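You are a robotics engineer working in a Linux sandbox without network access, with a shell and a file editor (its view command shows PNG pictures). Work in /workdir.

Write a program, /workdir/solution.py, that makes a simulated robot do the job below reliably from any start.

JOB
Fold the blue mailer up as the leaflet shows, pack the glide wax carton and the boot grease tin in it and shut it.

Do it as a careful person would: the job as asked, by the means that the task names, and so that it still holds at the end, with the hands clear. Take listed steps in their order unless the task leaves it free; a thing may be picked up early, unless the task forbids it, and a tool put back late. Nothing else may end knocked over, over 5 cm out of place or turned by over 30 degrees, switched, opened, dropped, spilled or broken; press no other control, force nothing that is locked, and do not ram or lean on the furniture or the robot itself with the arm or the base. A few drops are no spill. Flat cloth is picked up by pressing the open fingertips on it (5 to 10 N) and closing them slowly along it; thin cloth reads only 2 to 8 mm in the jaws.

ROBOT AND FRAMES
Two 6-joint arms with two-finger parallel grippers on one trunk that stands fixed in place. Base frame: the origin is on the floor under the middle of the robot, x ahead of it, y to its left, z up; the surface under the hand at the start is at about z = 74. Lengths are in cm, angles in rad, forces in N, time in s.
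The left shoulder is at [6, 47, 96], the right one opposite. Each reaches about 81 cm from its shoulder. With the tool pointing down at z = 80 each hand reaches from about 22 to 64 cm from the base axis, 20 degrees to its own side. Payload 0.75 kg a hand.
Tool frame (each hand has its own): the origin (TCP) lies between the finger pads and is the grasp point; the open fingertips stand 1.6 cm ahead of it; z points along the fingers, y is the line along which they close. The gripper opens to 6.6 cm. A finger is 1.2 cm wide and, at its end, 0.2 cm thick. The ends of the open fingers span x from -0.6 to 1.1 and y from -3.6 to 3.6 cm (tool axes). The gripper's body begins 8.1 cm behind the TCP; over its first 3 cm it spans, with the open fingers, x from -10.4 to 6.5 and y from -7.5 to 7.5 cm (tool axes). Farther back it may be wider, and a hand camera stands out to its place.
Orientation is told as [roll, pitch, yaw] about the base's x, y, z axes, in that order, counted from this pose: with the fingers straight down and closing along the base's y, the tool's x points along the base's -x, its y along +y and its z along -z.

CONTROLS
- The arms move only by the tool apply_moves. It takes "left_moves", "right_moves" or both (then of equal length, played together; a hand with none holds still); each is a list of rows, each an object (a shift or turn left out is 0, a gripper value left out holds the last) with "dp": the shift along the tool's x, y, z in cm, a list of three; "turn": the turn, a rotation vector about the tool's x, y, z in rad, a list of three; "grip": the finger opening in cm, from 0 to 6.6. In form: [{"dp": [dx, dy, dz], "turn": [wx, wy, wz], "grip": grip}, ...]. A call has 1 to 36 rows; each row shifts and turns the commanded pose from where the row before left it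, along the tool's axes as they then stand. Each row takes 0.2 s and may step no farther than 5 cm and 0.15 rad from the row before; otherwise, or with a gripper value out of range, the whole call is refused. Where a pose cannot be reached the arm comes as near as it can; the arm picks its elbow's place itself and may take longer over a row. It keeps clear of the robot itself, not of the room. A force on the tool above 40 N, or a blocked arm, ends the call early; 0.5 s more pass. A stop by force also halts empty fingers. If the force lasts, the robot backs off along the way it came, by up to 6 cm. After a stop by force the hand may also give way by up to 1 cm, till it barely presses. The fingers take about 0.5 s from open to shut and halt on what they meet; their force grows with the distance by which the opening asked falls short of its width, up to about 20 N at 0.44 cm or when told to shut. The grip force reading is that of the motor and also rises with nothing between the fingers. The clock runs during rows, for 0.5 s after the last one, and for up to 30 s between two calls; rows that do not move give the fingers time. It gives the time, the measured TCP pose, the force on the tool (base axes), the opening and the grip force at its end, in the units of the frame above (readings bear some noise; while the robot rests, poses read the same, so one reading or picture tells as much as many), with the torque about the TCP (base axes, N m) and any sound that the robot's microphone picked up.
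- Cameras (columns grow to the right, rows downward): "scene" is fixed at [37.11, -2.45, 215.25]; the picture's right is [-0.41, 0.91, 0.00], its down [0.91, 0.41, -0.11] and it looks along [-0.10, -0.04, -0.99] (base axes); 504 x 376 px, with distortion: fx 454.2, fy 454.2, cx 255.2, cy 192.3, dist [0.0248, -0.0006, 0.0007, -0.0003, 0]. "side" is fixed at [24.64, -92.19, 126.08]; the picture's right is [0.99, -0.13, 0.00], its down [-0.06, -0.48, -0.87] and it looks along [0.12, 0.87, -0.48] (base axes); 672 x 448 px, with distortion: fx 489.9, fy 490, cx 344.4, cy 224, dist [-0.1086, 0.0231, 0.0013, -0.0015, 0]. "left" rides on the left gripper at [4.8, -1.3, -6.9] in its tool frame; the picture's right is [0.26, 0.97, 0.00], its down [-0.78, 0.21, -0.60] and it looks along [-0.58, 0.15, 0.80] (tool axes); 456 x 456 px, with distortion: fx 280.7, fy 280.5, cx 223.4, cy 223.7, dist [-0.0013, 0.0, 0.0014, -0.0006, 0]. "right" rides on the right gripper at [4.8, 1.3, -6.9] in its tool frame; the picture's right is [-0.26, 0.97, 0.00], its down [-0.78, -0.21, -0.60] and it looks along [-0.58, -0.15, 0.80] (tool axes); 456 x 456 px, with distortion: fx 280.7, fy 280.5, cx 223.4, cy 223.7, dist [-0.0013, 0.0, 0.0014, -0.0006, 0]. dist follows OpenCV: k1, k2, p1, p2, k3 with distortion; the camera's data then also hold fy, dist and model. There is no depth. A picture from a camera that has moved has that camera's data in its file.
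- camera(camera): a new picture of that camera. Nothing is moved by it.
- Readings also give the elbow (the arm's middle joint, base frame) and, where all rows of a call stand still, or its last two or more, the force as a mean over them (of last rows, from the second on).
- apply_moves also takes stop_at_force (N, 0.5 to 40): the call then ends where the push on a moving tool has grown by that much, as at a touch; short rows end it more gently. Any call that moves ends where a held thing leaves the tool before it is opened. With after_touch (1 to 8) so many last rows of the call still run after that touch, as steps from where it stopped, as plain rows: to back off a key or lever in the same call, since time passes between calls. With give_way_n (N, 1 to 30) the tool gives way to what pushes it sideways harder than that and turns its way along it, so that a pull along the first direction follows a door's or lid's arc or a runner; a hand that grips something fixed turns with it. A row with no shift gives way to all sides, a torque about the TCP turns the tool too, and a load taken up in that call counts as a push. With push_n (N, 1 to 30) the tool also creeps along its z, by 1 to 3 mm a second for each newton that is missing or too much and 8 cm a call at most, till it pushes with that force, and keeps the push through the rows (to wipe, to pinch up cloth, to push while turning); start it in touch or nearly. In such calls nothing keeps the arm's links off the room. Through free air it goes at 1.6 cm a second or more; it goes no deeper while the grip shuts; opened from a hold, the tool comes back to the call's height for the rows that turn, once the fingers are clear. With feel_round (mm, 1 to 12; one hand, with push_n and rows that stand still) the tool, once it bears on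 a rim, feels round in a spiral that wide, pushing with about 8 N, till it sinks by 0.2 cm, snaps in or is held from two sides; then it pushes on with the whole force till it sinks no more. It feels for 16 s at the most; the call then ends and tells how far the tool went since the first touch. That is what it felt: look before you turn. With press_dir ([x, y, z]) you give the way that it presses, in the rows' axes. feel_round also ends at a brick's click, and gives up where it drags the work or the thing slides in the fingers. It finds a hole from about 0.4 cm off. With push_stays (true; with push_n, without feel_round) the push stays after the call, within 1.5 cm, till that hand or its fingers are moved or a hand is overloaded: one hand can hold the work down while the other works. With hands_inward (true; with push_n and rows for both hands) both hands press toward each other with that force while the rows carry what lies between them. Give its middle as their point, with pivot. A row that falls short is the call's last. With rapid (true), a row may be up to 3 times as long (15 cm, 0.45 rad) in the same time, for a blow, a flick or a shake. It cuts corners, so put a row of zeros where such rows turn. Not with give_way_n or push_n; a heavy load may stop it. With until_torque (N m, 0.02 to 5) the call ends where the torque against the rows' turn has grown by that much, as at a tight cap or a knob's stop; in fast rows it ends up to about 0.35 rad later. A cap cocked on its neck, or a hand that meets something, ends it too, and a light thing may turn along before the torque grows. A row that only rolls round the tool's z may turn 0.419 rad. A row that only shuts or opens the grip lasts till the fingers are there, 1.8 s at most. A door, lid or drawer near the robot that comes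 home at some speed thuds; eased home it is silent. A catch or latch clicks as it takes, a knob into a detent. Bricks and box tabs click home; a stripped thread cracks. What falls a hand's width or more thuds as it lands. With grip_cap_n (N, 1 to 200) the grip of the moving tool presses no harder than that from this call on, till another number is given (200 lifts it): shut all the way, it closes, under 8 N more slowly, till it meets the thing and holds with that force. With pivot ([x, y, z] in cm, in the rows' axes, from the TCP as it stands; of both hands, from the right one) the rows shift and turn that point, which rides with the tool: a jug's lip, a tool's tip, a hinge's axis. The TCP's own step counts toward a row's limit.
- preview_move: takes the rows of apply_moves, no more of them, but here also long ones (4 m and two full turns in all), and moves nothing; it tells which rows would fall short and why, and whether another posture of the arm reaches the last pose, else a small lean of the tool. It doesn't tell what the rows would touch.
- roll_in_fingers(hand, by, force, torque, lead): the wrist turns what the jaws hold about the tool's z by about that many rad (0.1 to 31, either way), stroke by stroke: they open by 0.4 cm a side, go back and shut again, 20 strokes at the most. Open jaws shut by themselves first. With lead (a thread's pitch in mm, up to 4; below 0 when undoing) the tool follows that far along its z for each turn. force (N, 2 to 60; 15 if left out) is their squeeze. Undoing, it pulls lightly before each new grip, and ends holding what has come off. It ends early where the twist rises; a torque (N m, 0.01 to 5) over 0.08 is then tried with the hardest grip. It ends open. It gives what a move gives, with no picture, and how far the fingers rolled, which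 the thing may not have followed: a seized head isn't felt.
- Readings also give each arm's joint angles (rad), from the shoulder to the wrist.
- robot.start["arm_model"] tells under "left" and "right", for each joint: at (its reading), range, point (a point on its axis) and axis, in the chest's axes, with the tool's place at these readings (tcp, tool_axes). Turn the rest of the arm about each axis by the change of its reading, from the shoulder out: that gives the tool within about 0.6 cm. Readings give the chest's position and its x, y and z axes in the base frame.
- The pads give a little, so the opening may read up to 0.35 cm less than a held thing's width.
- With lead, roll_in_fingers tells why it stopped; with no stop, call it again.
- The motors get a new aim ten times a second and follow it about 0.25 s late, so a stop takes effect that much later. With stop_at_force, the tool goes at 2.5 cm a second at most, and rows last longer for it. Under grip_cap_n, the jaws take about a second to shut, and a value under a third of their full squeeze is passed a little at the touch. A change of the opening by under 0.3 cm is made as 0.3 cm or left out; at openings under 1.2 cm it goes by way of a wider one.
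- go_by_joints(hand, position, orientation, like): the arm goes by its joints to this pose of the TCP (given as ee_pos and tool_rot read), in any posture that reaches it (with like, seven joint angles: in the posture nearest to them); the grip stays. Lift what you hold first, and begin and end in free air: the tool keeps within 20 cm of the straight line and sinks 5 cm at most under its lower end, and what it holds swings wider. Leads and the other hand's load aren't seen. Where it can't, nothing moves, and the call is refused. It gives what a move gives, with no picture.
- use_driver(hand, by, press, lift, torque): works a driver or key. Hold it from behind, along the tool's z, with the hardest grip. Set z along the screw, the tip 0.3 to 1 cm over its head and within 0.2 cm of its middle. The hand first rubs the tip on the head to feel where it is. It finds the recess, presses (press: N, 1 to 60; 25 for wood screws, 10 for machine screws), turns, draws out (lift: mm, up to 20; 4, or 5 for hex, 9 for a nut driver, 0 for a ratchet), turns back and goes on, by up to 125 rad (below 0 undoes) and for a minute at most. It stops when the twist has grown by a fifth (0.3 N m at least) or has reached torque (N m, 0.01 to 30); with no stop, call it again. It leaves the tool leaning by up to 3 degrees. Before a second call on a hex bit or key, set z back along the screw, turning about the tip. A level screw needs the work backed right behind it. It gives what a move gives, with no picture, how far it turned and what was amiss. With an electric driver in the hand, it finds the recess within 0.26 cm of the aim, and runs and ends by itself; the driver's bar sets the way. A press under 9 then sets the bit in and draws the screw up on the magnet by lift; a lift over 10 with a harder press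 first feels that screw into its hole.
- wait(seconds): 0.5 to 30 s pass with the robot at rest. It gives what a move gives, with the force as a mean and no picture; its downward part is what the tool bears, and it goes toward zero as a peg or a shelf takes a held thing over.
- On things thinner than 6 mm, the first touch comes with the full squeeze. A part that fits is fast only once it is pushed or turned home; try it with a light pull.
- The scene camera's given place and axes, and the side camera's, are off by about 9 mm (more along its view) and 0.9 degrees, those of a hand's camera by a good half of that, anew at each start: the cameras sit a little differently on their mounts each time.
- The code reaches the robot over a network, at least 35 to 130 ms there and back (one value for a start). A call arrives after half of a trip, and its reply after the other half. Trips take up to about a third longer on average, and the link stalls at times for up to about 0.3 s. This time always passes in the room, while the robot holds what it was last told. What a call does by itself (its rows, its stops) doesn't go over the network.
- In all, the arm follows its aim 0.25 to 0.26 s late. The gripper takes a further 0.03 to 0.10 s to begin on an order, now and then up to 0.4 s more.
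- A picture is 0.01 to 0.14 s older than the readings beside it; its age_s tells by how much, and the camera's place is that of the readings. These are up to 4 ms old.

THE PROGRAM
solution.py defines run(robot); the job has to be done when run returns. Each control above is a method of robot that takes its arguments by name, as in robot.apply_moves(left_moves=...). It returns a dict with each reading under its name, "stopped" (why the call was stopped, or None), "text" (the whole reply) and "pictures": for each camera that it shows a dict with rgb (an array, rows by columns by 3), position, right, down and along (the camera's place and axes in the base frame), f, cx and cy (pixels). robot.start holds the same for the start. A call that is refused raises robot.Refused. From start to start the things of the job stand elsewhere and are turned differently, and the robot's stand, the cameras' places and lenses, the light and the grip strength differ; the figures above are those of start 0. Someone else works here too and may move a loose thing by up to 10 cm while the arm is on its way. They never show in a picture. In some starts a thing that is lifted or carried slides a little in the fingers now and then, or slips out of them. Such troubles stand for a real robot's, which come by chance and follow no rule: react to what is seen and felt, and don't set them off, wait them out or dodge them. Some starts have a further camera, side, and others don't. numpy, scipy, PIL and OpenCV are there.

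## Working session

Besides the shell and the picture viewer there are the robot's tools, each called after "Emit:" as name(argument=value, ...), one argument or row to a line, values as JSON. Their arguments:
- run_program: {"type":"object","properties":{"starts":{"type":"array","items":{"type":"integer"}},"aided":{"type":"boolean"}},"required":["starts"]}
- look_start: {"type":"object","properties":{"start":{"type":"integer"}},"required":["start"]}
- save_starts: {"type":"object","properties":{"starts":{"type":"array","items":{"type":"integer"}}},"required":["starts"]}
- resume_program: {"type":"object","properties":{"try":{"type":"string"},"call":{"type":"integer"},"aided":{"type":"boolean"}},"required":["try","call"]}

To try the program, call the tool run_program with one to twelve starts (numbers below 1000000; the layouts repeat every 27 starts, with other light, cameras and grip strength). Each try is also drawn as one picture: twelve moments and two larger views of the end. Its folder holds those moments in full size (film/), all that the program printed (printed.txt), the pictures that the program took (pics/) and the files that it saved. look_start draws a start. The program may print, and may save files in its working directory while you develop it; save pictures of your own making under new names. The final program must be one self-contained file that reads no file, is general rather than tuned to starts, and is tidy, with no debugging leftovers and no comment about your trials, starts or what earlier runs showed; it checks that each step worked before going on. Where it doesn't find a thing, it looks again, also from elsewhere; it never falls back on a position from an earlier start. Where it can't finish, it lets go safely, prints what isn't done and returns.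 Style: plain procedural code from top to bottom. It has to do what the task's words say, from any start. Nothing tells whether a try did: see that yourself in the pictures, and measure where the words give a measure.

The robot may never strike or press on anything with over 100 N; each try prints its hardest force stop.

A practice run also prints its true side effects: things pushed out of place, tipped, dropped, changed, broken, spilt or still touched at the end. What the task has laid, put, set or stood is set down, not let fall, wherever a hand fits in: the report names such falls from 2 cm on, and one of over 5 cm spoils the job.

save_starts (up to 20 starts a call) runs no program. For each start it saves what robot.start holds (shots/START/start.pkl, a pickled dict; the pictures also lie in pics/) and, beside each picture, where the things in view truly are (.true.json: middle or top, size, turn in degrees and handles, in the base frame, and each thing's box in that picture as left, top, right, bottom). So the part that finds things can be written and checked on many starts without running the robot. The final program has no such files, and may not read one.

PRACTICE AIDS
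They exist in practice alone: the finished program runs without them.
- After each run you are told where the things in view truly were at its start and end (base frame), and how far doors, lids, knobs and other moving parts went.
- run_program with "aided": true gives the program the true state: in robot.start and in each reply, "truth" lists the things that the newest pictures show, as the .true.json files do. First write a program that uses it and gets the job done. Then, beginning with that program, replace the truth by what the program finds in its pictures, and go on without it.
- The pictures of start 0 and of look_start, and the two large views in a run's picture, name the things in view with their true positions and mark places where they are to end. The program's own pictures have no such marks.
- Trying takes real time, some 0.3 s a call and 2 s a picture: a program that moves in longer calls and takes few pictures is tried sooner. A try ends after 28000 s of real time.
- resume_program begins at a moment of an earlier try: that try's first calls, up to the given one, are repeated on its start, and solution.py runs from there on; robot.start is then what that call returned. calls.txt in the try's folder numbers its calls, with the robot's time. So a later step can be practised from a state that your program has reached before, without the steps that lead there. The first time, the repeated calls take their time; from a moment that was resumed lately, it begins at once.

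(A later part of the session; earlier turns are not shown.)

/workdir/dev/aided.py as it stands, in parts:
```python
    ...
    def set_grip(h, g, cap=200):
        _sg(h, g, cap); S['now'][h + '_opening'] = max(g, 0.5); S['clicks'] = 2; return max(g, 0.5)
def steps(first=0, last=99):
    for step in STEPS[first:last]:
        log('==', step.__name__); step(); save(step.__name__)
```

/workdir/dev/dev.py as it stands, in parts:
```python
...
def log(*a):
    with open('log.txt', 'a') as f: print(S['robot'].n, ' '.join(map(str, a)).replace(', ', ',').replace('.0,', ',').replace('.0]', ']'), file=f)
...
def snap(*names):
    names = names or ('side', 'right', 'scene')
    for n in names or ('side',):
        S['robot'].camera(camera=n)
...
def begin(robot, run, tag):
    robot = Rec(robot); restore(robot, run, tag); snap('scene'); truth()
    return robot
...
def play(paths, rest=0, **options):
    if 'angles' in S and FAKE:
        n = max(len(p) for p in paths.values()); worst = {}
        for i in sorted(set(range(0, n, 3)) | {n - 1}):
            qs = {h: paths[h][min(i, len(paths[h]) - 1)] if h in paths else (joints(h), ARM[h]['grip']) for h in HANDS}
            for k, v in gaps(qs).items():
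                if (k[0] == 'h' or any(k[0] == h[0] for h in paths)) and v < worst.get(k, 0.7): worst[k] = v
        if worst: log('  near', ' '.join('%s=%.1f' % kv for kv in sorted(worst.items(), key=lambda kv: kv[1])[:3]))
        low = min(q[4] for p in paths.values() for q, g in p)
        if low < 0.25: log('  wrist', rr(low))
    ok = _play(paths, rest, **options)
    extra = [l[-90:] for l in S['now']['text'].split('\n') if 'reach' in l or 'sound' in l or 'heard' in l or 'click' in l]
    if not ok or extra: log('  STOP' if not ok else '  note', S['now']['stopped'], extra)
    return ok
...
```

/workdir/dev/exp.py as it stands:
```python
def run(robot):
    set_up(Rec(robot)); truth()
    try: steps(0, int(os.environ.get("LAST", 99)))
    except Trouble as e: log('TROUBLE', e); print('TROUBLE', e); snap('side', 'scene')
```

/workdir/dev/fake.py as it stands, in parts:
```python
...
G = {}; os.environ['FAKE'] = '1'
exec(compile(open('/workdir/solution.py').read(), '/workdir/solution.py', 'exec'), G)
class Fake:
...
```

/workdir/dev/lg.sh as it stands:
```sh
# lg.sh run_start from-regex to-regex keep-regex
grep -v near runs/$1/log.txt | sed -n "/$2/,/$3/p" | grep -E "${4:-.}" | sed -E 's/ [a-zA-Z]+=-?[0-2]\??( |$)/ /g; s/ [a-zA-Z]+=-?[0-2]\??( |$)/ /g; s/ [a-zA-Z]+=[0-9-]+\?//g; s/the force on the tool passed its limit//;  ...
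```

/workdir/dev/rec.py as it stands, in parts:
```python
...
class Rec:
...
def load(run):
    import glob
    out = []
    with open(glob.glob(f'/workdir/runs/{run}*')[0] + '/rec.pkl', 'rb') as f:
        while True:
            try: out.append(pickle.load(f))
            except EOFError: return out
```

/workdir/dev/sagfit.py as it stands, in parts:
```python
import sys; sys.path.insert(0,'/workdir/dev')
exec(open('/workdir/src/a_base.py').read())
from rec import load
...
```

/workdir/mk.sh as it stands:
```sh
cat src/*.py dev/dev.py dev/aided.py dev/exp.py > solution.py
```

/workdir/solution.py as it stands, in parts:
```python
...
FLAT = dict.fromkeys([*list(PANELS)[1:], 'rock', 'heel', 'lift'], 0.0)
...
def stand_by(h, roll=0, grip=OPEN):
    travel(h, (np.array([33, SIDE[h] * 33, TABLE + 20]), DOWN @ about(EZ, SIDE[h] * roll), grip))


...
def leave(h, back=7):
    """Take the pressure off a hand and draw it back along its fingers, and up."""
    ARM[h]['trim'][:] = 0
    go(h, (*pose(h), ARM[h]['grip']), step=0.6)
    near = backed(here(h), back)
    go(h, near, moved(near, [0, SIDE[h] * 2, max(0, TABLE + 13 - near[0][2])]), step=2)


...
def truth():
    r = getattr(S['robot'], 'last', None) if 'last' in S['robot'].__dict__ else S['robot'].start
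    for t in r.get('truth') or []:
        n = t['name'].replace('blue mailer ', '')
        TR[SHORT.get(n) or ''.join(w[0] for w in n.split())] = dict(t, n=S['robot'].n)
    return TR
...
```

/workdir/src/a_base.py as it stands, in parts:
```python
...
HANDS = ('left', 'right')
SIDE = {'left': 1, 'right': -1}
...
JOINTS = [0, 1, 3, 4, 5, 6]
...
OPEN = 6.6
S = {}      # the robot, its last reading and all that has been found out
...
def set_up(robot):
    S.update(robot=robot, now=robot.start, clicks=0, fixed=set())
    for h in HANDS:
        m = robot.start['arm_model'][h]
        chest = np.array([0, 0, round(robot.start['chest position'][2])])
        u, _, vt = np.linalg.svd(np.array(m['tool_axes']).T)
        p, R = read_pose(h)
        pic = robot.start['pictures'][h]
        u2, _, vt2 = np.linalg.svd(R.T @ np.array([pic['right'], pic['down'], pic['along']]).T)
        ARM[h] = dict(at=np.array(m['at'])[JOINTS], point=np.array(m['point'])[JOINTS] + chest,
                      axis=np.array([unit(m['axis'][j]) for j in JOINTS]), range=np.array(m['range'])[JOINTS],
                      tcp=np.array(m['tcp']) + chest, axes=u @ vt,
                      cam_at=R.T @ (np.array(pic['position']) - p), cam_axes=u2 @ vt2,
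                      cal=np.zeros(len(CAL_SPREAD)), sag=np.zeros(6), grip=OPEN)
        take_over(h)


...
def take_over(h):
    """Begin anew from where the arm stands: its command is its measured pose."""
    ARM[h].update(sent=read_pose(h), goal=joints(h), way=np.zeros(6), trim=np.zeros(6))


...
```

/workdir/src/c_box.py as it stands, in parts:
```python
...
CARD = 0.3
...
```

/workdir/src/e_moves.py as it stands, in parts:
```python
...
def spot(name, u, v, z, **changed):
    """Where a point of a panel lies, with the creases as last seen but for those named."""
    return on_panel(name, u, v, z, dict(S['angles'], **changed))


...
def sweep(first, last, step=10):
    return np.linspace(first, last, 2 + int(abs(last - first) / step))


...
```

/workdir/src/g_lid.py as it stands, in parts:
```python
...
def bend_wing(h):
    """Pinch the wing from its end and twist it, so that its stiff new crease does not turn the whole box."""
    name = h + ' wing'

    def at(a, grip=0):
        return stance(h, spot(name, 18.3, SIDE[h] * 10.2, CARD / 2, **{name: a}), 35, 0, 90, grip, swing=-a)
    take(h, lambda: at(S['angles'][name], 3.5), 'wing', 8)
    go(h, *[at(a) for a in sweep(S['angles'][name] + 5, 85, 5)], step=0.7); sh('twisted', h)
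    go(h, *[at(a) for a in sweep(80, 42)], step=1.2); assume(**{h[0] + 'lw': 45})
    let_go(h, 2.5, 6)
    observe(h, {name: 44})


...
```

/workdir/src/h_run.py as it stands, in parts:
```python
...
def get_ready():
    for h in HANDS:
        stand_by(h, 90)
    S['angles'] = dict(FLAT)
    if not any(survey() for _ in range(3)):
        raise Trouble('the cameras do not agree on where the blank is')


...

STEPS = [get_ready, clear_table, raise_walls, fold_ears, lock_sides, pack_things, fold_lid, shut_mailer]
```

View /workdir/v/a.png

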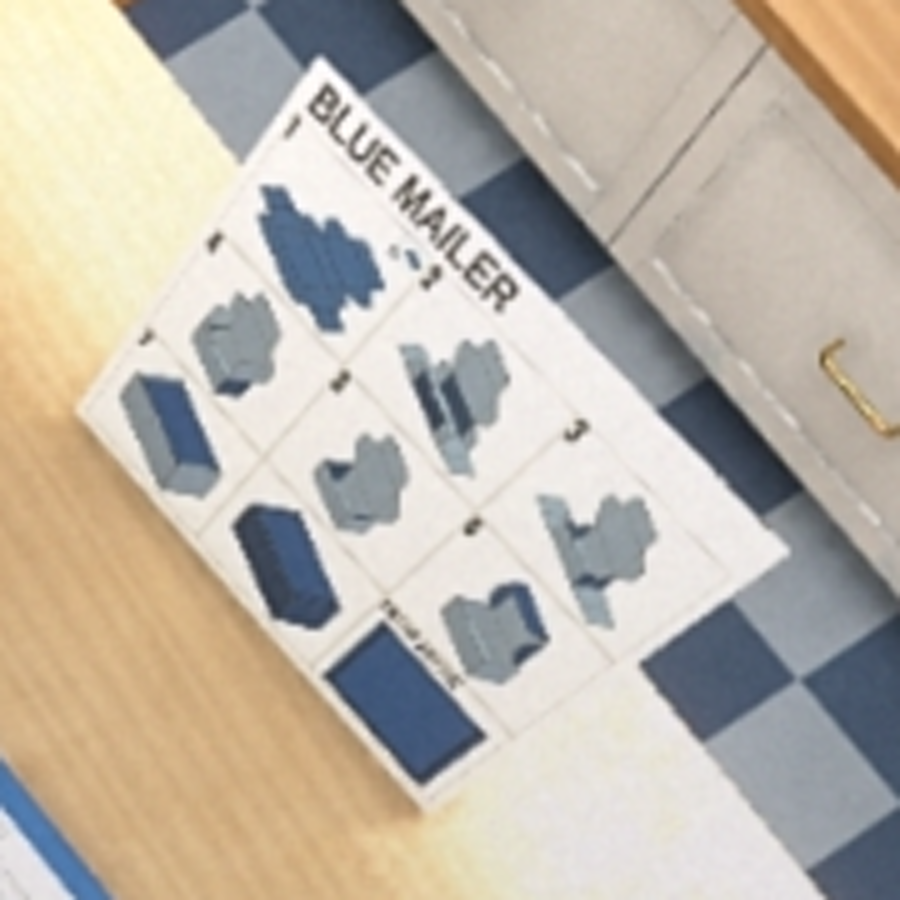

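```bash
cd /workdir && python3 - <<'E'
p='src/g_lid.py'; s=open(p).read()
s=s.replace("spot(name, 18.3, SIDE[h] * 10.2, CARD / 2, **{name: a}), 35,","spot(name, 17.6, SIDE[h] * 11.4, CARD / 2, **{name: a}), 30,")
s=s.replace("sweep(S['angles'][name] + 5, 85, 5)","sweep(S['angles'][name] + 5, 95, 5)").replace("sweep(80, 42)","sweep(90, 45)").replace("{name: 44})","{name: 46})")
open(p,'w').write(s)
E
cat >> dev/aided.py <<'E'
def begin_auto(robot):
    import glob
    best = None
    for f in sorted(glob.glob('/workdir/runs/*/log.txt'))[-40:]:
        for l in open(f):
            w = l.split()
            if len(w) > 4 and w[1] == 'SAVED' and abs(int(w[4]) - robot.start['t']) < 4:
                a = pickle.load(open(f[:-7] + 'state_%s.pkl' % w[2], 'rb'))[1]
                d = sum(np.abs(a[h]['goal'] - np.array(robot.start[h + '_joint angles'])[JOINTS]).sum() for h in HANDS) + abs(int(w[4]) - robot.start['t']) * 0.01
                if best is None or d < best[0]: best = d, f.split('/')[-2], w[2]
    begin(robot, best[1], best[2]); log('FROM', *best); return best[2]
E
cat > dev/exp_resume.py <<'E'
def run(robot):
    tag = begin_auto(robot)
    try: steps([f.__name__ for f in STEPS].index(tag) + 1)
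    except Trouble as e: log('TROUBLE', e); print('TROUBLE', e); snap('side', 'scene')
E
cp dev/exp.py dev/exp_full.py; ./mk.sh; sed -i 's/for k, v in gaps(qs).items():/for k, v in gaps(qs, bool(os.environ.get("FING"))).items():/' dev/dev.py; ./mk.sh; FING=1 python3 dev/fake.py start 1 | sed -n '/== fold_lid/,/SAVED/p' | cut -c1-120; cp dev/exp_resume.py dev/exp.py; ./mk.sh
```

```text
332 == fold_lid
335   near rf-/right wing=-0.2 rf-/lid=-0.2 rf+/lid=-0.1
336   near rf+/lid=-0.5 rf+/right wing=-0.4 rf-/right wing=-0.2
341   near lf-/flap=-0.2 lf+/flap=-0.1
342   near lf-/flap=-0.5 lf+/flap=-0.0
345   near lf-/flap=-0.2 lf+/flap=-0.1
353   near lf+/left wing=-0.2 lf-/left wing=-0.1
354   near lf+/left wing=-0.8 lf-/left wing=-0.0 lf-/flap=0.5
356   near lf-/flap=0.6
357   near lf+/left wing=-0.2 lf-/left wing=-0.1
365   near lf-/left wing=-2.8 lf+/lid=0.4 lf+/left wing=0.4
366   near lf-/left wing=-2.2 lf+/left wing=-0.4 lf+/lid=-0.4
368   near rf-/right wing=-0.2 rf-/lid=-0.2 rf+/lid=-0.1
376   near rf-/right wing=-0.2 rf+/right wing=-0.1
377   near rf-/right wing=-0.8 rf+/right wing=-0.0 rf+/flap=0.5
379   near rf+/flap=0.6
380   near rf-/right wing=-0.2 rf+/right wing=-0.1
388   near rf+/right wing=-2.8 rf-/lid=0.4 rf-/right wing=0.4
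389   near rf+/right wing=-2.2 rf-/right wing=-0.4 rf-/lid=-0.4
391   near lf+/lid=0.2 lf+/left wing=0.2 lf-/left wing=0.5
392   near lf-/left wing=0.4
395   near rf-/lid=0.2 rf-/right wing=0.2 rf+/right wing=0.5
396   near rf+/right wing=0.4
400 SAVED fold_lid t 0
```

Emit:
resume_program(
  try="056_start14",
  call=481,
  aided=true,
)

```text
start 14: the program ran to its end; ended at 1316 s after 190 calls; force stops 0; side effects: none; picture: runs/057_start14/film.png
truly, at the start (base frame, cm): blue mailer middle [34.6, 7.0, 74.1], turned -116.0 degrees; glide wax carton middle [40.1, 37.9, 74.9], turned -143.0 degrees; blue mailer inside top [34.9, 6.8, 74.3], turned -116.0 degrees; boot grease tin middle [48.3, -30.7, 74.9], turned -52.0 degrees; blue mailer left inner wall middle [43.0, 24.5, 74.1], turned to 0.0 degrees (shut 90.0, open 0.0); blue mailer left wall top middle [41.5, 21.4, 74.1], turned to 0.0 degrees (shut 90.0, open 0.0); blue mailer left outer wall middle [40.0, 18.3, 74.1], turned to -0.0 degrees (shut 90.0, open 0.0); blue mailer left front ear middle [31.7, 21.1, 74.1], turned to -0.0 degrees (shut 90.0, open 0.0); blue mailer right back ear middle [37.4, -7.1, 74.1], turned to 0.0 degrees (shut 90.0, open 0.0); blue mailer right wall top middle [27.7, -7.4, 74.1], turned to 0.0 degrees (shut 90.0, open 0.0); blue mailer right inner wall middle [26.2, -10.5, 74.1], turned to 0.0 degrees (shut 90.0, open 0.0); blue mailer right outer wall middle [29.2, -4.3, 74.1], turned to -0.0 degrees (shut 90.0, open 0.0); blue mailer left back ear middle [47.4, 13.6, 74.1], turned to 0.0 degrees (shut 90.0, open 0.0); blue mailer right lid wing middle [45.8, -10.0, 74.1], turned to 0.0 degrees (shut 90.0, open 0.0); blue mailer right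 front ear middle [21.8, 0.4, 74.1], turned to -0.0 degrees (shut 90.0, open 0.0); blue mailer back wall middle [42.5, 3.2, 74.1], turned to -0.0 degrees (shut 90.0, open 0.0)
truly, at the end (base frame, cm): blue mailer middle [36.1, 0.5, 74.1], turned -88.0 degrees; glide wax carton middle [36.2, 4.1, 75.2], turned -176.0 degrees; blue mailer inside top [36.5, 0.5, 74.3], turned -88.0 degrees; boot grease tin middle [36.7, -2.2, 75.2], turned -10.0 degrees; blue mailer left wall top middle [35.7, 9.5, 80.5], turned to 82.7 degrees (shut 90.0, open 0.0); blue mailer left outer wall middle [35.7, 9.8, 77.3], turned to 89.6 degrees (shut 90.0, open 0.0); blue mailer right wall top middle [36.5, -8.5, 80.5], turned to 81.0 degrees (shut 90.0, open 0.0); blue mailer left front ear middle [32.5, 9.3, 77.2], turned to 89.5 degrees (shut 90.0, open 0.0); blue mailer left inner wall middle [35.7, 9.1, 77.4], turned to 96.6 degrees (shut 90.0, open 0.0); blue mailer left back ear middle [38.8, 9.6, 77.1], turned to 89.5 degrees (shut 90.0, open 0.0); blue mailer left lid wing middle [35.9, 8.1, 78.0], turned to 103.2 degrees (shut 90.0, open 0.0); blue mailer right outer wall middle [36.5, -8.9, 77.3], turned to 89.6 degrees (shut 90.0, open 0.0); blue mailer right front ear middle [33.3, -8.7, 77.2], turned to 89.5 degrees (shut 90.0, open 0.0); blue mailer right inner wall middle [36.5, -8.2, 77.5], turned to 98.2 degrees (shut 90.0, open 0.0); blue mailer right back ear middle [39.6, -8.4, 77.1], turned to 89.5 degrees (shut 90.0, open 0.0); blue mailer right lid wing middle [36.5, -7.2, 78.0], turned to 103.2 degrees (shut 90.0, open 0.0)
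truly, parts that move: blue mailer left inner wall turns from 90 (shut) to 0 (open) degrees: 0 at the start, 0 to 108 on the way, 96.6 at the end; blue mailer left wall top turns from 90 (shut) to 0 (open) degrees: 0 at the start, -0.1 to 98.9 on the way, 82.7 at the end; blue mailer left outer wall turns from 90 (shut) to 0 (open) degrees: -0 at the start, -0.2 to 90.4 on the way, 89.6 at the end; blue mailer left front ear turns from 90 (shut) to 0 (open) degrees: -0 at the start, -1.7 to 151.4 on the way, 89.5 at the end; blue mailer right back ear turns from 90 (shut) to 0 (open) degrees: 0 at the start, 0 to 153.8 on the way, 89.5 at the end; blue mailer right wall top turns from 90 (shut) to 0 (open) degrees: 0 at the start, -0.1 to 92.4 on the way, 81 at the end; blue mailer right inner wall turns from 90 (shut) to 0 (open) degrees: 0 at the start, 0 to 107.2 on the way, 98.2 at the end; blue mailer right outer wall turns from 90 (shut) to 0 (open) degrees: -0 at the start, -0.3 to 90.4 on the way, 89.6 at the end
```

```bash
cd /workdir && W=170 dev/lg.sh 057_start14 'FROM' 'SAVED shut' | sed -E 's/ (lbe|lfe|rbe|rfe|low|row|lwt|rwt|liw|riw|F|B)=(8[0-9]|9[0-9])//g'
```

```text
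1 FROM 0.10028284709303516 056_start14 lock_sides
1 == pack_things
5 find l [44.8,39.5] 16 [44.8,38.3,74.9]
8 see l [44.6,39.4] 12 [44.8,38.3,74.9]
16 picked [12.38,37.83,0.32] e [-0.3,0,-0.3] F [-6,2,4] 4.1 M[34.8,-0.3],4 
24 down [0.54,3.48,0.65] e [-0,0.1,0.1] F [-3,5,5] 4.1 M[34.8,-0.3],4 
30 inbox l [0,0] 34 [34.7,3.6,75.2]
35 obs l M33.9,0.4,3 ag=585/35 d=-0,0.1,0.0  |
39 find r [47.5,-30.2] 15 [48.3,-30.7,74.9]
42 see r [48.1,-30.2] 13 [48.3,-30.7,74.9]
50 picked [12.69,-31.23,0.34] e [-0.1,0,-0.2] F [-0,-0,5] 5.06 M[34.5,0],2 
56 down [0.77,-2.81,0.87] e [0.2,0.1,0.3] F [0,3,6] 5.06 M[34.5,0],2 
62 inbox r [0,0] 22 [35.3,-2.6,75.2]
67 obs r M34,0.3,3 ag=482/21 d=0.1,-0.1,0.1  |
67 SAVED pack_things t 1036
67 == fold_lid
80 obs l M32.6,-0,4 ag=476/42 d=0,-0,-0.9  |
89 112 [2.06,5.21,16.33] e [0.1,0,0.4] F [-4,5,7] 0.2 M[33.3,-0.6],4,t1 T=109 
98 obs l M32.5,-0.2,4 ag=434/48 d=-0,-0.1,-0.1  | T=56
108 twisted [2.71,8.14,12.23] e [0.2,0.2,0.1] F [-4,11,1] 0.2 M[33.3,-0.6],5,t2 T=55 llw=94 
117 obs l M32.7,-0.2,5 ag=433/41 d=0,-0.1,-0.7  | T=54 llw=44
122 folded [4.67,4.34,12.36] e [-0,0,-0.1] F [-8,6,4] 1.46 M[33.5,-0.6],4,t2 T=55 llw=166 
132 obs r M33.1,-0.5,7 ag=409/17 d=0.1,-0.1,-0.1 !T=59/55 | T=59 llw=172
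142 twisted [2.49,-7.97,12.17] e [0,-0,0.1] F [-6,-12,0] 0.2 M[33.6,-0.7],6,t1 T=55 llw=172 rlw=95 
151 obs r M33.2,-0.5,6 ag=430/40 d=0.2,-0.1,-1.1 !T=59/55 | T=59 llw=172 rlw=45
156 folded [4.76,-4.58,12.27] e [0.1,-0.3,-0.2] F [-8,-7,5] 1.39 M[33.8,-0.7],7 T=55 llw=172 rlw=164 
170 obs l M33.5,0.5,6 ag=499/19 d=0.1,-0,-0.7 !rlw=99/104 !T=60/55 | T=60 llw=103 rlw=99
170 SAVED fold_lid t 1239
170 == shut_mailer
175 flap [4.11,1.84,15.56] e [-0.1,-0.1,0.3] F [-4,3,6] 4.4 M[34.1,0.1],6 L=5 T=105 llw=103 rlw=104 
176 corner [4.16,1.78,15.55] e [-0,-0.2,0.3] F [5,-3,8] 3.34 M[34.1,0.1],6 L=4 T=115 llw=103 rlw=103 
178 lid70 [-3.4,2.14,7.78] e [-0.2,-0.3,0.3] F [0,-2,5] 0.0 M[35.7,0.4],3 L=83 T=96 llw=103 rlw=103 
179 rolled [-4.2,2.21,7.5] e [-0.1,-0.2,0.2] F [1,-1,-6] 4.61 M[36.1,0.5],2 L=84 T=95 llw=103 rlw=103 
180 90 [-4.56,2.25,6.39] e [0,-0.1,0.3] F [-6,11,3] 4.61 M[36.1,0.5],2 L=91 T=89 llw=103 rlw=103 
181 press [-4.59,2.31,6.33] e [0.2,-0.6,0.9] F [7,-12,1] 4.63 M[36.1,0.5],2 L=92 T=88 llw=103 rlw=103 
189 obs l M35.5,0.7,2 ag=455/32 d=-0,-0.2,-0.4  | L=89 T=94 llw=103 rlw=99
190 SAVED shut_mailer t 1316
```

View /workdir/runs/057_start14/film.png

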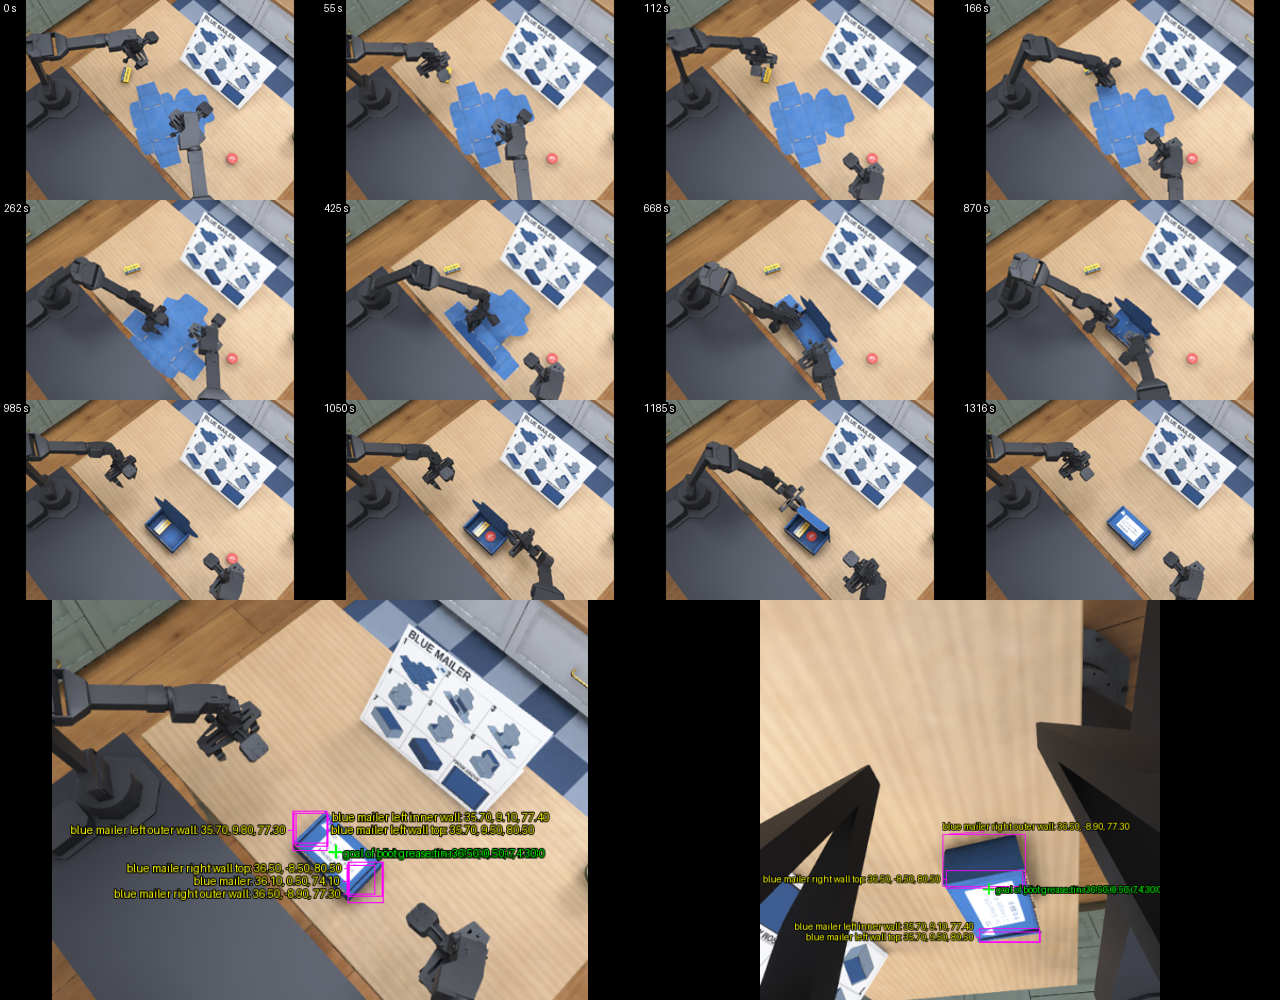

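```bash
cd /workdir && python3 - <<'E'
p='src/h_run.py'; s=open(p).read()
a=s.index("STEPS = [")
s=s[:a]+'''STEPS = [(get_ready, 'finding the blank'), (clear_table, 'lining the blank up'), (raise_walls, 'raising the front and back walls'),
         (fold_ears, 'folding the ears in'), (lock_sides, 'rolling the side walls'), (pack_things, 'packing the carton and the tin'),
         (fold_lid, "folding the lid's wings and flap"), (shut_mailer, 'shutting the lid')]


def clear_hands():
    """Open both hands and take them away from the mailer."""
    for h in HANDS:
        try:
            take_over(h)
            set_grip(h, min(OPEN, S['now'][h + '_opening'] + 2))
            leave(h)
            stand_by(h, 90)
        except (Trouble, S['robot'].Refused) as why:
            print('The %s hand is not clear: %s.' % (h, why))


def run(robot):
    set_up(robot)
    for i, (step, _) in enumerate(STEPS):
        try:
            step()
        except (Trouble, robot.Refused) as why:
            clear_hands()
            print('Stopped, as %s. Not done: %s.' % (why, '; '.join(what for _, what in STEPS[i:])))
            return
    print('The mailer is folded, packed and shut.')
'''
s=s.replace("""    S['angles'] = dict(FLAT)
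""","")
open(p,'w').write(s)
p='src/a_base.py'; s=open(p).read()
s=s.replace("clicks=0, fixed=set())","clicks=0, place=np.array([32.0, 0, 0]), angles=dict(FLAT), fixed=set())")
open(p,'w').write(s)
p='dev/aided.py'; s=open(p).read()
s=s.replace("    for step in STEPS[first:last]:","    for step, _ in STEPS[first:last]:")
open(p,'w').write(s)
E
sed -i 's/\[f.__name__ for f in STEPS\]/[f.__name__ for f, _ in STEPS]/' dev/exp_resume.py
cat > dev/exp_full.py <<'E'
def run(robot):
    set_up(Rec(robot)); truth()
    try: steps(0, int(os.environ.get("LAST", 99)))
    except Trouble as e: log('TROUBLE', e); print('TROUBLE', e); snap('side', 'scene'); clear_hands()
E
cat dev/rec.py
cat > dev/final.py <<'E'
"""Builds the clean program from src/ (drops the development calls)."""
import glob, re, sys
out=[]
DEV=r'(sh|mm|snap|assume|log|save|dump|observed)\('
for f in sorted(glob.glob('/workdir/src/*.py')):
    for l in open(f).read().split('\n'):
        if re.match(r'\s*'+DEV,l): continue
        out.append(re.sub(r'; '+DEV+'.*','',l))
s=re.sub(r'\n{4,}','\n\n\n','\n'.join(out)).strip()+'\n'
s=re.sub(r'([^\n])\n{1,2}# -----',r'\1\n\n\n# -----',s)
open(sys.argv[1] if len(sys.argv)>1 else '/workdir/solution.py','w').write(s)
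E
python3 dev/final.py /tmp/clean.py; wc /tmp/clean.py; grep -n "; " /tmp/clean.py | grep -v '"""' | head; cp dev/exp_full.py dev/exp.py; ./mk.sh; python3 dev/fake.py start 6 | cut -c1-100 | grep -v near
```

```text
"""Development wrapper: records every call and reply."""
import pickle, time, os
class Rec:
    def __init__(self, robot):
        self.r = robot; self.start = robot.start; self.Refused = robot.Refused; self.n = 0
        self.f = open('rec.pkl', 'wb'); self.dump('start', {}, robot.start)
    def dump(self, name, kw, r):
        d = dict(r); d['pictures'] = {k: dict(v) for k, v in (r.get('pictures') or {}).items() if self.n < 60}
        pickle.dump((self.n, name, kw, d, time.time()), self.f); self.f.flush()
    def __getattr__(self, name):
        def call(**kw):
            r = getattr(self.r, name)(**kw); self.n += 1; self.dump(name, kw, r); self.last = r
            return r
        return call
def load(run):
    import glob
    out = []
    with open(glob.glob(f'/workdir/runs/{run}*')[0] + '/rec.pkl', 'rb') as f:
        while True:
            try: out.append(pickle.load(f))
            except EOFError: return out
 1670  9974 70780 /tmp/clean.py
636:    the fingers close along v; finger is then 1 for the outer tip, -1 for the inner one, 0 for the
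1668:            print('Stopped, as %s. Not done: %s.' % (why, '; '.join(what for _, what in STEPS[i:])))
0 == get_ready
2 SAVED get_ready t 0
2 == clear_table
55 SAVED clear_table t 0
55 == raise_walls
91 SAVED ear t 0
133 SAVED raise_walls t 0
133 == fold_ears
175 SAVED lbe t 0
208 SAVED fold_ears t 0
208 == lock_sides
216   wrist 0.13
218   wrist 0.13
247 SAVED right t 0
261   wrist 0.18
263   wrist 0.18
299 SAVED lock_sides t 0
299 == pack_things
333 SAVED pack_things t 0
333 == fold_lid
401 SAVED fold_lid t 0
401 == shut_mailer
416 SAVED shut_mailer t 0

dry run ok
```

```bash
cd /workdir && df -h . | tail -1; du -sh runs runs/056_start19
```

```text
/dev/vda        252G  4.1G   78G   5% /
1.9G	runs
```

Emit:
run_program(
  starts=[30,32,33,34,36,37,38,39,40,43,45,51],
  aided=true,
)

```text
start 30: the program ran to its end; ended at 1294 s after 646 calls; force stops 1, the hardest at 40 N; side effects: none; picture: runs/058_start30/film.png
truly, at the start (base frame, cm): blue mailer middle [28.6, -3.8, 74.1], turned -98.0 degrees; glide wax carton middle [33.1, 29.9, 74.9], turned -64.0 degrees; blue mailer inside top [29.0, -3.8, 74.3], turned -98.0 degrees; boot grease tin middle [48.1, -31.7, 74.9], turned -142.0 degrees; blue mailer left outer wall middle [30.2, 8.6, 74.1], turned to -0.0 degrees (shut 90.0, open 0.0); blue mailer left wall top middle [30.7, 12.1, 74.1], turned to 0.0 degrees (shut 90.0, open 0.0); blue mailer left inner wall middle [31.2, 15.5, 74.1], turned to 0.0 degrees (shut 90.0, open 0.0); blue mailer left back ear middle [38.7, 6.5, 74.1], turned to 0.0 degrees (shut 90.0, open 0.0); blue mailer left front ear middle [21.5, 8.8, 74.1], turned to -0.0 degrees (shut 90.0, open 0.0); blue mailer left lid wing middle [47.3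, 4.3, 74.1], turned to 0.0 degrees (shut 90.0, open 0.0); blue mailer back wall middle [37.3, -4.9, 74.1], turned to -0.0 degrees (shut 90.0, open 0.0); blue mailer right back ear middle [35.6, -16.3, 74.1], turned to 0.0 degrees (shut 90.0, open 0.0); blue mailer right outer wall middle [26.9, -16.2, 74.1], turned to -0.0 degrees (shut 90.0, open 0.0); blue mailer right wall top middle [26.4, -19.6, 74.1], turned to 0.0 degrees (shut 90.0, open 0.0); blue mailer front wall middle [19.9, -2.6, 74.1], turned to 0.0 degrees (shut 90.0, open 0.0); blue mailer right inner wall middle [26.0, -23.0, 74.1], turned to 0.0 degrees (shut 90.0, open 0.0)
truly, at the end (base frame, cm): blue mailer middle [33.1, 1.3, 74.1], turned -83.0 degrees; glide wax carton middle [33.7, 4.7, 75.2], turned -173.0 degrees; blue mailer inside top [33.5, 1.3, 74.3], turned -83.0 degrees; boot grease tin middle [34.0, -1.6, 75.2], turned -97.0 degrees; blue mailer left wall top middle [32.0, 10.2, 80.5], turned to 84.4 degrees (shut 90.0, open 0.0); blue mailer left outer wall middle [32.0, 10.6, 77.3], turned to 89.6 degrees (shut 90.0, open 0.0); blue mailer right wall top middle [34.2, -7.7, 80.5], turned to 80.9 degrees (shut 90.0, open 0.0); blue mailer left back ear middle [35.1, 10.6, 77.1], turned to 89.5 degrees (shut 90.0, open 0.0); blue mailer left inner wall middle [32.1, 9.9, 77.4], turned to 95.0 degrees (shut 90.0, open 0.0); blue mailer left front ear middle [28.9, 9.9, 77.2], turned to 89.5 degrees (shut 90.0, open 0.0); blue mailer left lid wing middle [32.3, 8.9, 78.1], turned to 103.2 degrees (shut 90.0, open 0.0); blue mailer right outer wall middle [34.2, -8.0, 77.3], turned to 89.6 degrees (shut 90.0, open 0.0); blue mailer right front ear middle [31.0, -8.0, 77.2], turned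 to 89.5 degrees (shut 90.0, open 0.0); blue mailer right inner wall middle [34.1, -7.3, 77.5], turned to 98.4 degrees (shut 90.0, open 0.0); blue mailer right back ear middle [37.2, -7.3, 77.1], turned to 89.5 degrees (shut 90.0, open 0.0); blue mailer right lid wing middle [34.1, -6.3, 78.1], turned to 103.2 degrees (shut 90.0, open 0.0)
truly, parts that move: blue mailer left outer wall turns from 90 (shut) to 0 (open) degrees: -0 at the start, -0 to 90.4 on the way, 89.6 at the end; blue mailer left wall top turns from 90 (shut) to 0 (open) degrees: 0 at the start, 0 to 99.4 on the way, 84.4 at the end; blue mailer left inner wall turns from 90 (shut) to 0 (open) degrees: 0 at the start, 0 to 99.1 on the way, 95 at the end; blue mailer left back ear turns from 90 (shut) to 0 (open) degrees: 0 at the start, -0.6 to 165.2 on the way, 89.5 at the end; blue mailer left front ear turns from 90 (shut) to 0 (open) degrees: -0 at the start, -2.3 to 142.8 on the way, 89.5 at the end; blue mailer left lid wing turns from 90 (shut) to 0 (open) degrees: 0 at the start, -0.2 to 172 on the way, 103.2 at the end; blue mailer back wall turns from 90 (shut) to 0 (open) degrees: -0 at the start, -0 to 91.2 on the way, 90.7 at the end; blue mailer right back ear turns from 90 (shut) to 0 (open) degrees: 0 at the start, 0 to 155.4 on the way, 89.5 at the end

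start 32: the program ran to its end; ended at 1241 s after 618 calls; force stops 0; side effects: none; picture: runs/058_start32/film.png
truly, at the start (base frame, cm): blue mailer middle [34.7, -2.7, 74.1], turned -87.0 degrees; glide wax carton middle [32.6, 30.7, 74.9], turned 160.0 degrees; blue mailer inside top [35.1, -2.7, 74.3], turned -87.0 degrees; boot grease tin middle [45.3, -34.6, 74.9], turned 22.0 degrees; blue mailer left wall top middle [33.7, 13.2, 74.1], turned to 0.0 degrees (shut 90.0, open 0.0); blue mailer left inner wall middle [33.6, 16.6, 74.1], turned to 0.0 degrees (shut 90.0, open 0.0); blue mailer left outer wall middle [33.9, 9.7, 74.1], turned to -0.0 degrees (shut 90.0, open 0.0); blue mailer left front ear middle [25.4, 8.2, 74.1], turned to -0.0 degrees (shut 90.0, open 0.0); blue mailer left back ear middle [42.7, 9.2, 74.1], turned to 0.0 degrees (shut 90.0, open 0.0); blue mailer right outer wall middle [35.4, -15.2, 74.1], turned to -0.0 degrees (shut 90.0, open 0.0); blue mailer right wall top middle [35.6, -18.7, 74.1], turned to 0.0 degrees (shut 90.0, open 0.0); blue mailer right front ear middle [26.7, -14.7, 74.1], turned to -0.0 degrees (shut 90.0, open 0.0); blue mailer right inner wall middle [35.8, -22.1, 74.1], turned to 0.0 degrees (shut 90.0, open 0.0); blue mailer right back ear middle [44.0, -13.7, 74.1], turned to 0.0 degrees (shut 90.0, open 0.0); blue mailer front wall middle [25.9, -3.2, 74.1], turned to 0.0 degrees (shut 90.0, open 0.0); blue mailer left lid wing middle [51.5, 8.8, 74.1], turned to 0.0 degrees (shut 90.0, open 0.0)
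truly, at the end (base frame, cm): blue mailer middle [34.5, 0.6, 74.1], turned -86.0 degrees; glide wax carton middle [34.9, 4.4, 75.2], turned 8.0 degrees; blue mailer inside top [34.9, 0.6, 74.3], turned -86.0 degrees; boot grease tin middle [34.8, -2.4, 75.2], turned 65.0 degrees; blue mailer left wall top middle [33.8, 9.6, 80.5], turned to 83.1 degrees (shut 90.0, open 0.0); blue mailer left outer wall middle [33.8, 9.9, 77.3], turned to 89.6 degrees (shut 90.0, open 0.0); blue mailer right wall top middle [35.1, -8.4, 80.5], turned to 81.5 degrees (shut 90.0, open 0.0); blue mailer left back ear middle [36.9, 9.8, 77.1], turned to 89.5 degrees (shut 90.0, open 0.0); blue mailer left inner wall middle [33.9, 9.2, 77.4], turned to 96.2 degrees (shut 90.0, open 0.0); blue mailer left front ear middle [30.7, 9.4, 77.2], turned to 89.5 degrees (shut 90.0, open 0.0); blue mailer left lid wing middle [34.0, 8.3, 78.0], turned to 103.2 degrees (shut 90.0, open 0.0); blue mailer right outer wall middle [35.1, -8.7, 77.3], turned to 89.6 degrees (shut 90.0, open 0.0); blue mailer right front ear middle [31.9, -8.6, 77.2], turned to 89.5 degrees (shut 90.0, open 0.0); blue mailer right inner wall middle [35.1, -8.0, 77.5], turned to 97.8 degrees (shut 90.0, open 0.0); blue mailer right back ear middle [38.2, -8.2, 77.1], turned to 89.5 degrees (shut 90.0, open 0.0); blue mailer right lid wing middle [35.1, -7.0, 78.0], turned to 103.2 degrees (shut 90.0, open 0.0)
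truly, parts that move: blue mailer left wall top turns from 90 (shut) to 0 (open) degrees: 0 at the start, 0 to 99.4 on the way, 83.1 at the end; blue mailer left inner wall turns from 90 (shut) to 0 (open) degrees: 0 at the start, 0 to 99.7 on the way, 96.2 at the end; blue mailer left outer wall turns from 90 (shut) to 0 (open) degrees: -0 at the start, -0 to 90.4 on the way, 89.6 at the end; blue mailer left front ear turns from 90 (shut) to 0 (open) degrees: -0 at the start, -2.3 to 148.4 on the way, 89.5 at the end; blue mailer left back ear turns from 90 (shut) to 0 (open) degrees: 0 at the start, 0 to 166.6 on the way, 89.5 at the end; blue mailer right outer wall turns from 90 (shut) to 0 (open) degrees: -0 at the start, -0 to 90.4 on the way, 89.6 at the end; blue mailer right wall top turns from 90 (shut) to 0 (open) degrees: 0 at the start, 0 to 92.1 on the way, 81.5 at the end; blue mailer right front ear turns from 90 (shut) to 0 (open) degrees: -0 at the start, -2.2 to 147.9 on the way, 89.5 at the end

start 33: the program ran to its end; ended at 855 s after 463 calls; force stops 0; side effects: none; picture: runs/058_start33/film.png
truly, at the start (base frame, cm): blue mailer middle [28.4, -14.1, 74.1], turned -60.0 degrees; glide wax carton middle [57.3, 23.0, 74.9], turned 116.0 degrees; blue mailer inside top [28.8, -13.9, 74.3], turned -60.0 degrees; boot grease tin middle [37.0, -44.0, 74.9], turned 176.0 degrees; blue mailer right inner wall middle [38.2, -30.8, 74.1], turned to 0.0 degrees (shut 90.0, open 0.0); blue mailer right wall top middle [36.5, -27.9, 74.1], turned to 0.0 degrees (shut 90.0, open 0.0); blue mailer right outer wall middle [34.7, -24.9, 74.1], turned to -0.0 degrees (shut 90.0, open 0.0); blue mailer right front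 ear middle [26.7, -28.4, 74.1], turned to -0.0 degrees (shut 90.0, open 0.0); blue mailer right back ear middle [41.7, -19.6, 74.1], turned to 0.0 degrees (shut 90.0, open 0.0); blue mailer left back ear middle [30.1, 0.2, 74.1], turned to 0.0 degrees (shut 90.0, open 0.0); blue mailer left outer wall middle [22.1, -3.3, 74.1], turned to -0.0 degrees (shut 90.0, open 0.0); blue mailer left wall top middle [20.3, -0.3, 74.1], turned to 0.0 degrees (shut 90.0, open 0.0); blue mailer left lid wing middle [38.2, 3.8, 74.1], turned to 0.0 degrees (shut 90.0, open 0.0); blue mailer left inner wall middle [18.6, 2.7, 74.1], turned to 0.0 degrees (shut 90.0, open 0.0); blue mailer front wall middle [20.8, -18.5, 74.1], turned to 0.0 degrees (shut 90.0, open 0.0); blue mailer right lid wing middle [48.8, -14.3, 74.1], turned to 0.0 degrees (shut 90.0, open 0.0)
truly, at the end (base frame, cm): blue mailer middle [33.3, -0.9, 74.1], turned -96.0 degrees; glide wax carton middle [50.0, 30.3, 74.9], turned 20.0 degrees; blue mailer inside top [33.7, -1.0, 74.3], turned -96.0 degrees; boot grease tin middle [44.2, -44.2, 74.9], turned -169.0 degrees; blue mailer right inner wall middle [31.3, -19.1, 78.9], turned to 1.2 degrees (shut 90.0, open 0.0); blue mailer right wall top middle [31.6, -16.1, 77.2], turned to 1.1 degrees (shut 90.0, open 0.0); blue mailer left inner wall middle [35.4, 18.4, 74.2], turned to 0.0 degrees (shut 90.0, open 0.0); blue mailer left wall top middle [35.1, 14.9, 74.2], turned to 0.2 degrees (shut 90.0, open 0.0); blue mailer right lid wing middle [46.2, -13.0, 82.4], turned to 0.0 degrees (shut 90.0, open 0.0); blue mailer right outer wall middle [32.0, -13.0, 75.6], turned to 27.2 degrees (shut 90.0, open 0.0); blue mailer right back ear middle [38.3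, -10.6, 78.0], turned to 88.5 degrees (shut 90.0, open 0.0); blue mailer left outer wall middle [34.7, 11.5, 74.2], turned to 0.3 degrees (shut 90.0, open 0.0); blue mailer right front ear middle [28.6, -9.7, 77.5], turned to 85.0 degrees (shut 90.0, open 0.0); blue mailer left front ear middle [30.7, 8.4, 77.5], turned to 90.3 degrees (shut 90.0, open 0.0); blue mailer left back ear middle [40.3, 7.3, 78.0], turned to 90.1 degrees (shut 90.0, open 0.0); blue mailer left lid wing middle [48.5, 8.0, 82.4], turned to 1.2 degrees (shut 90.0, open 0.0)
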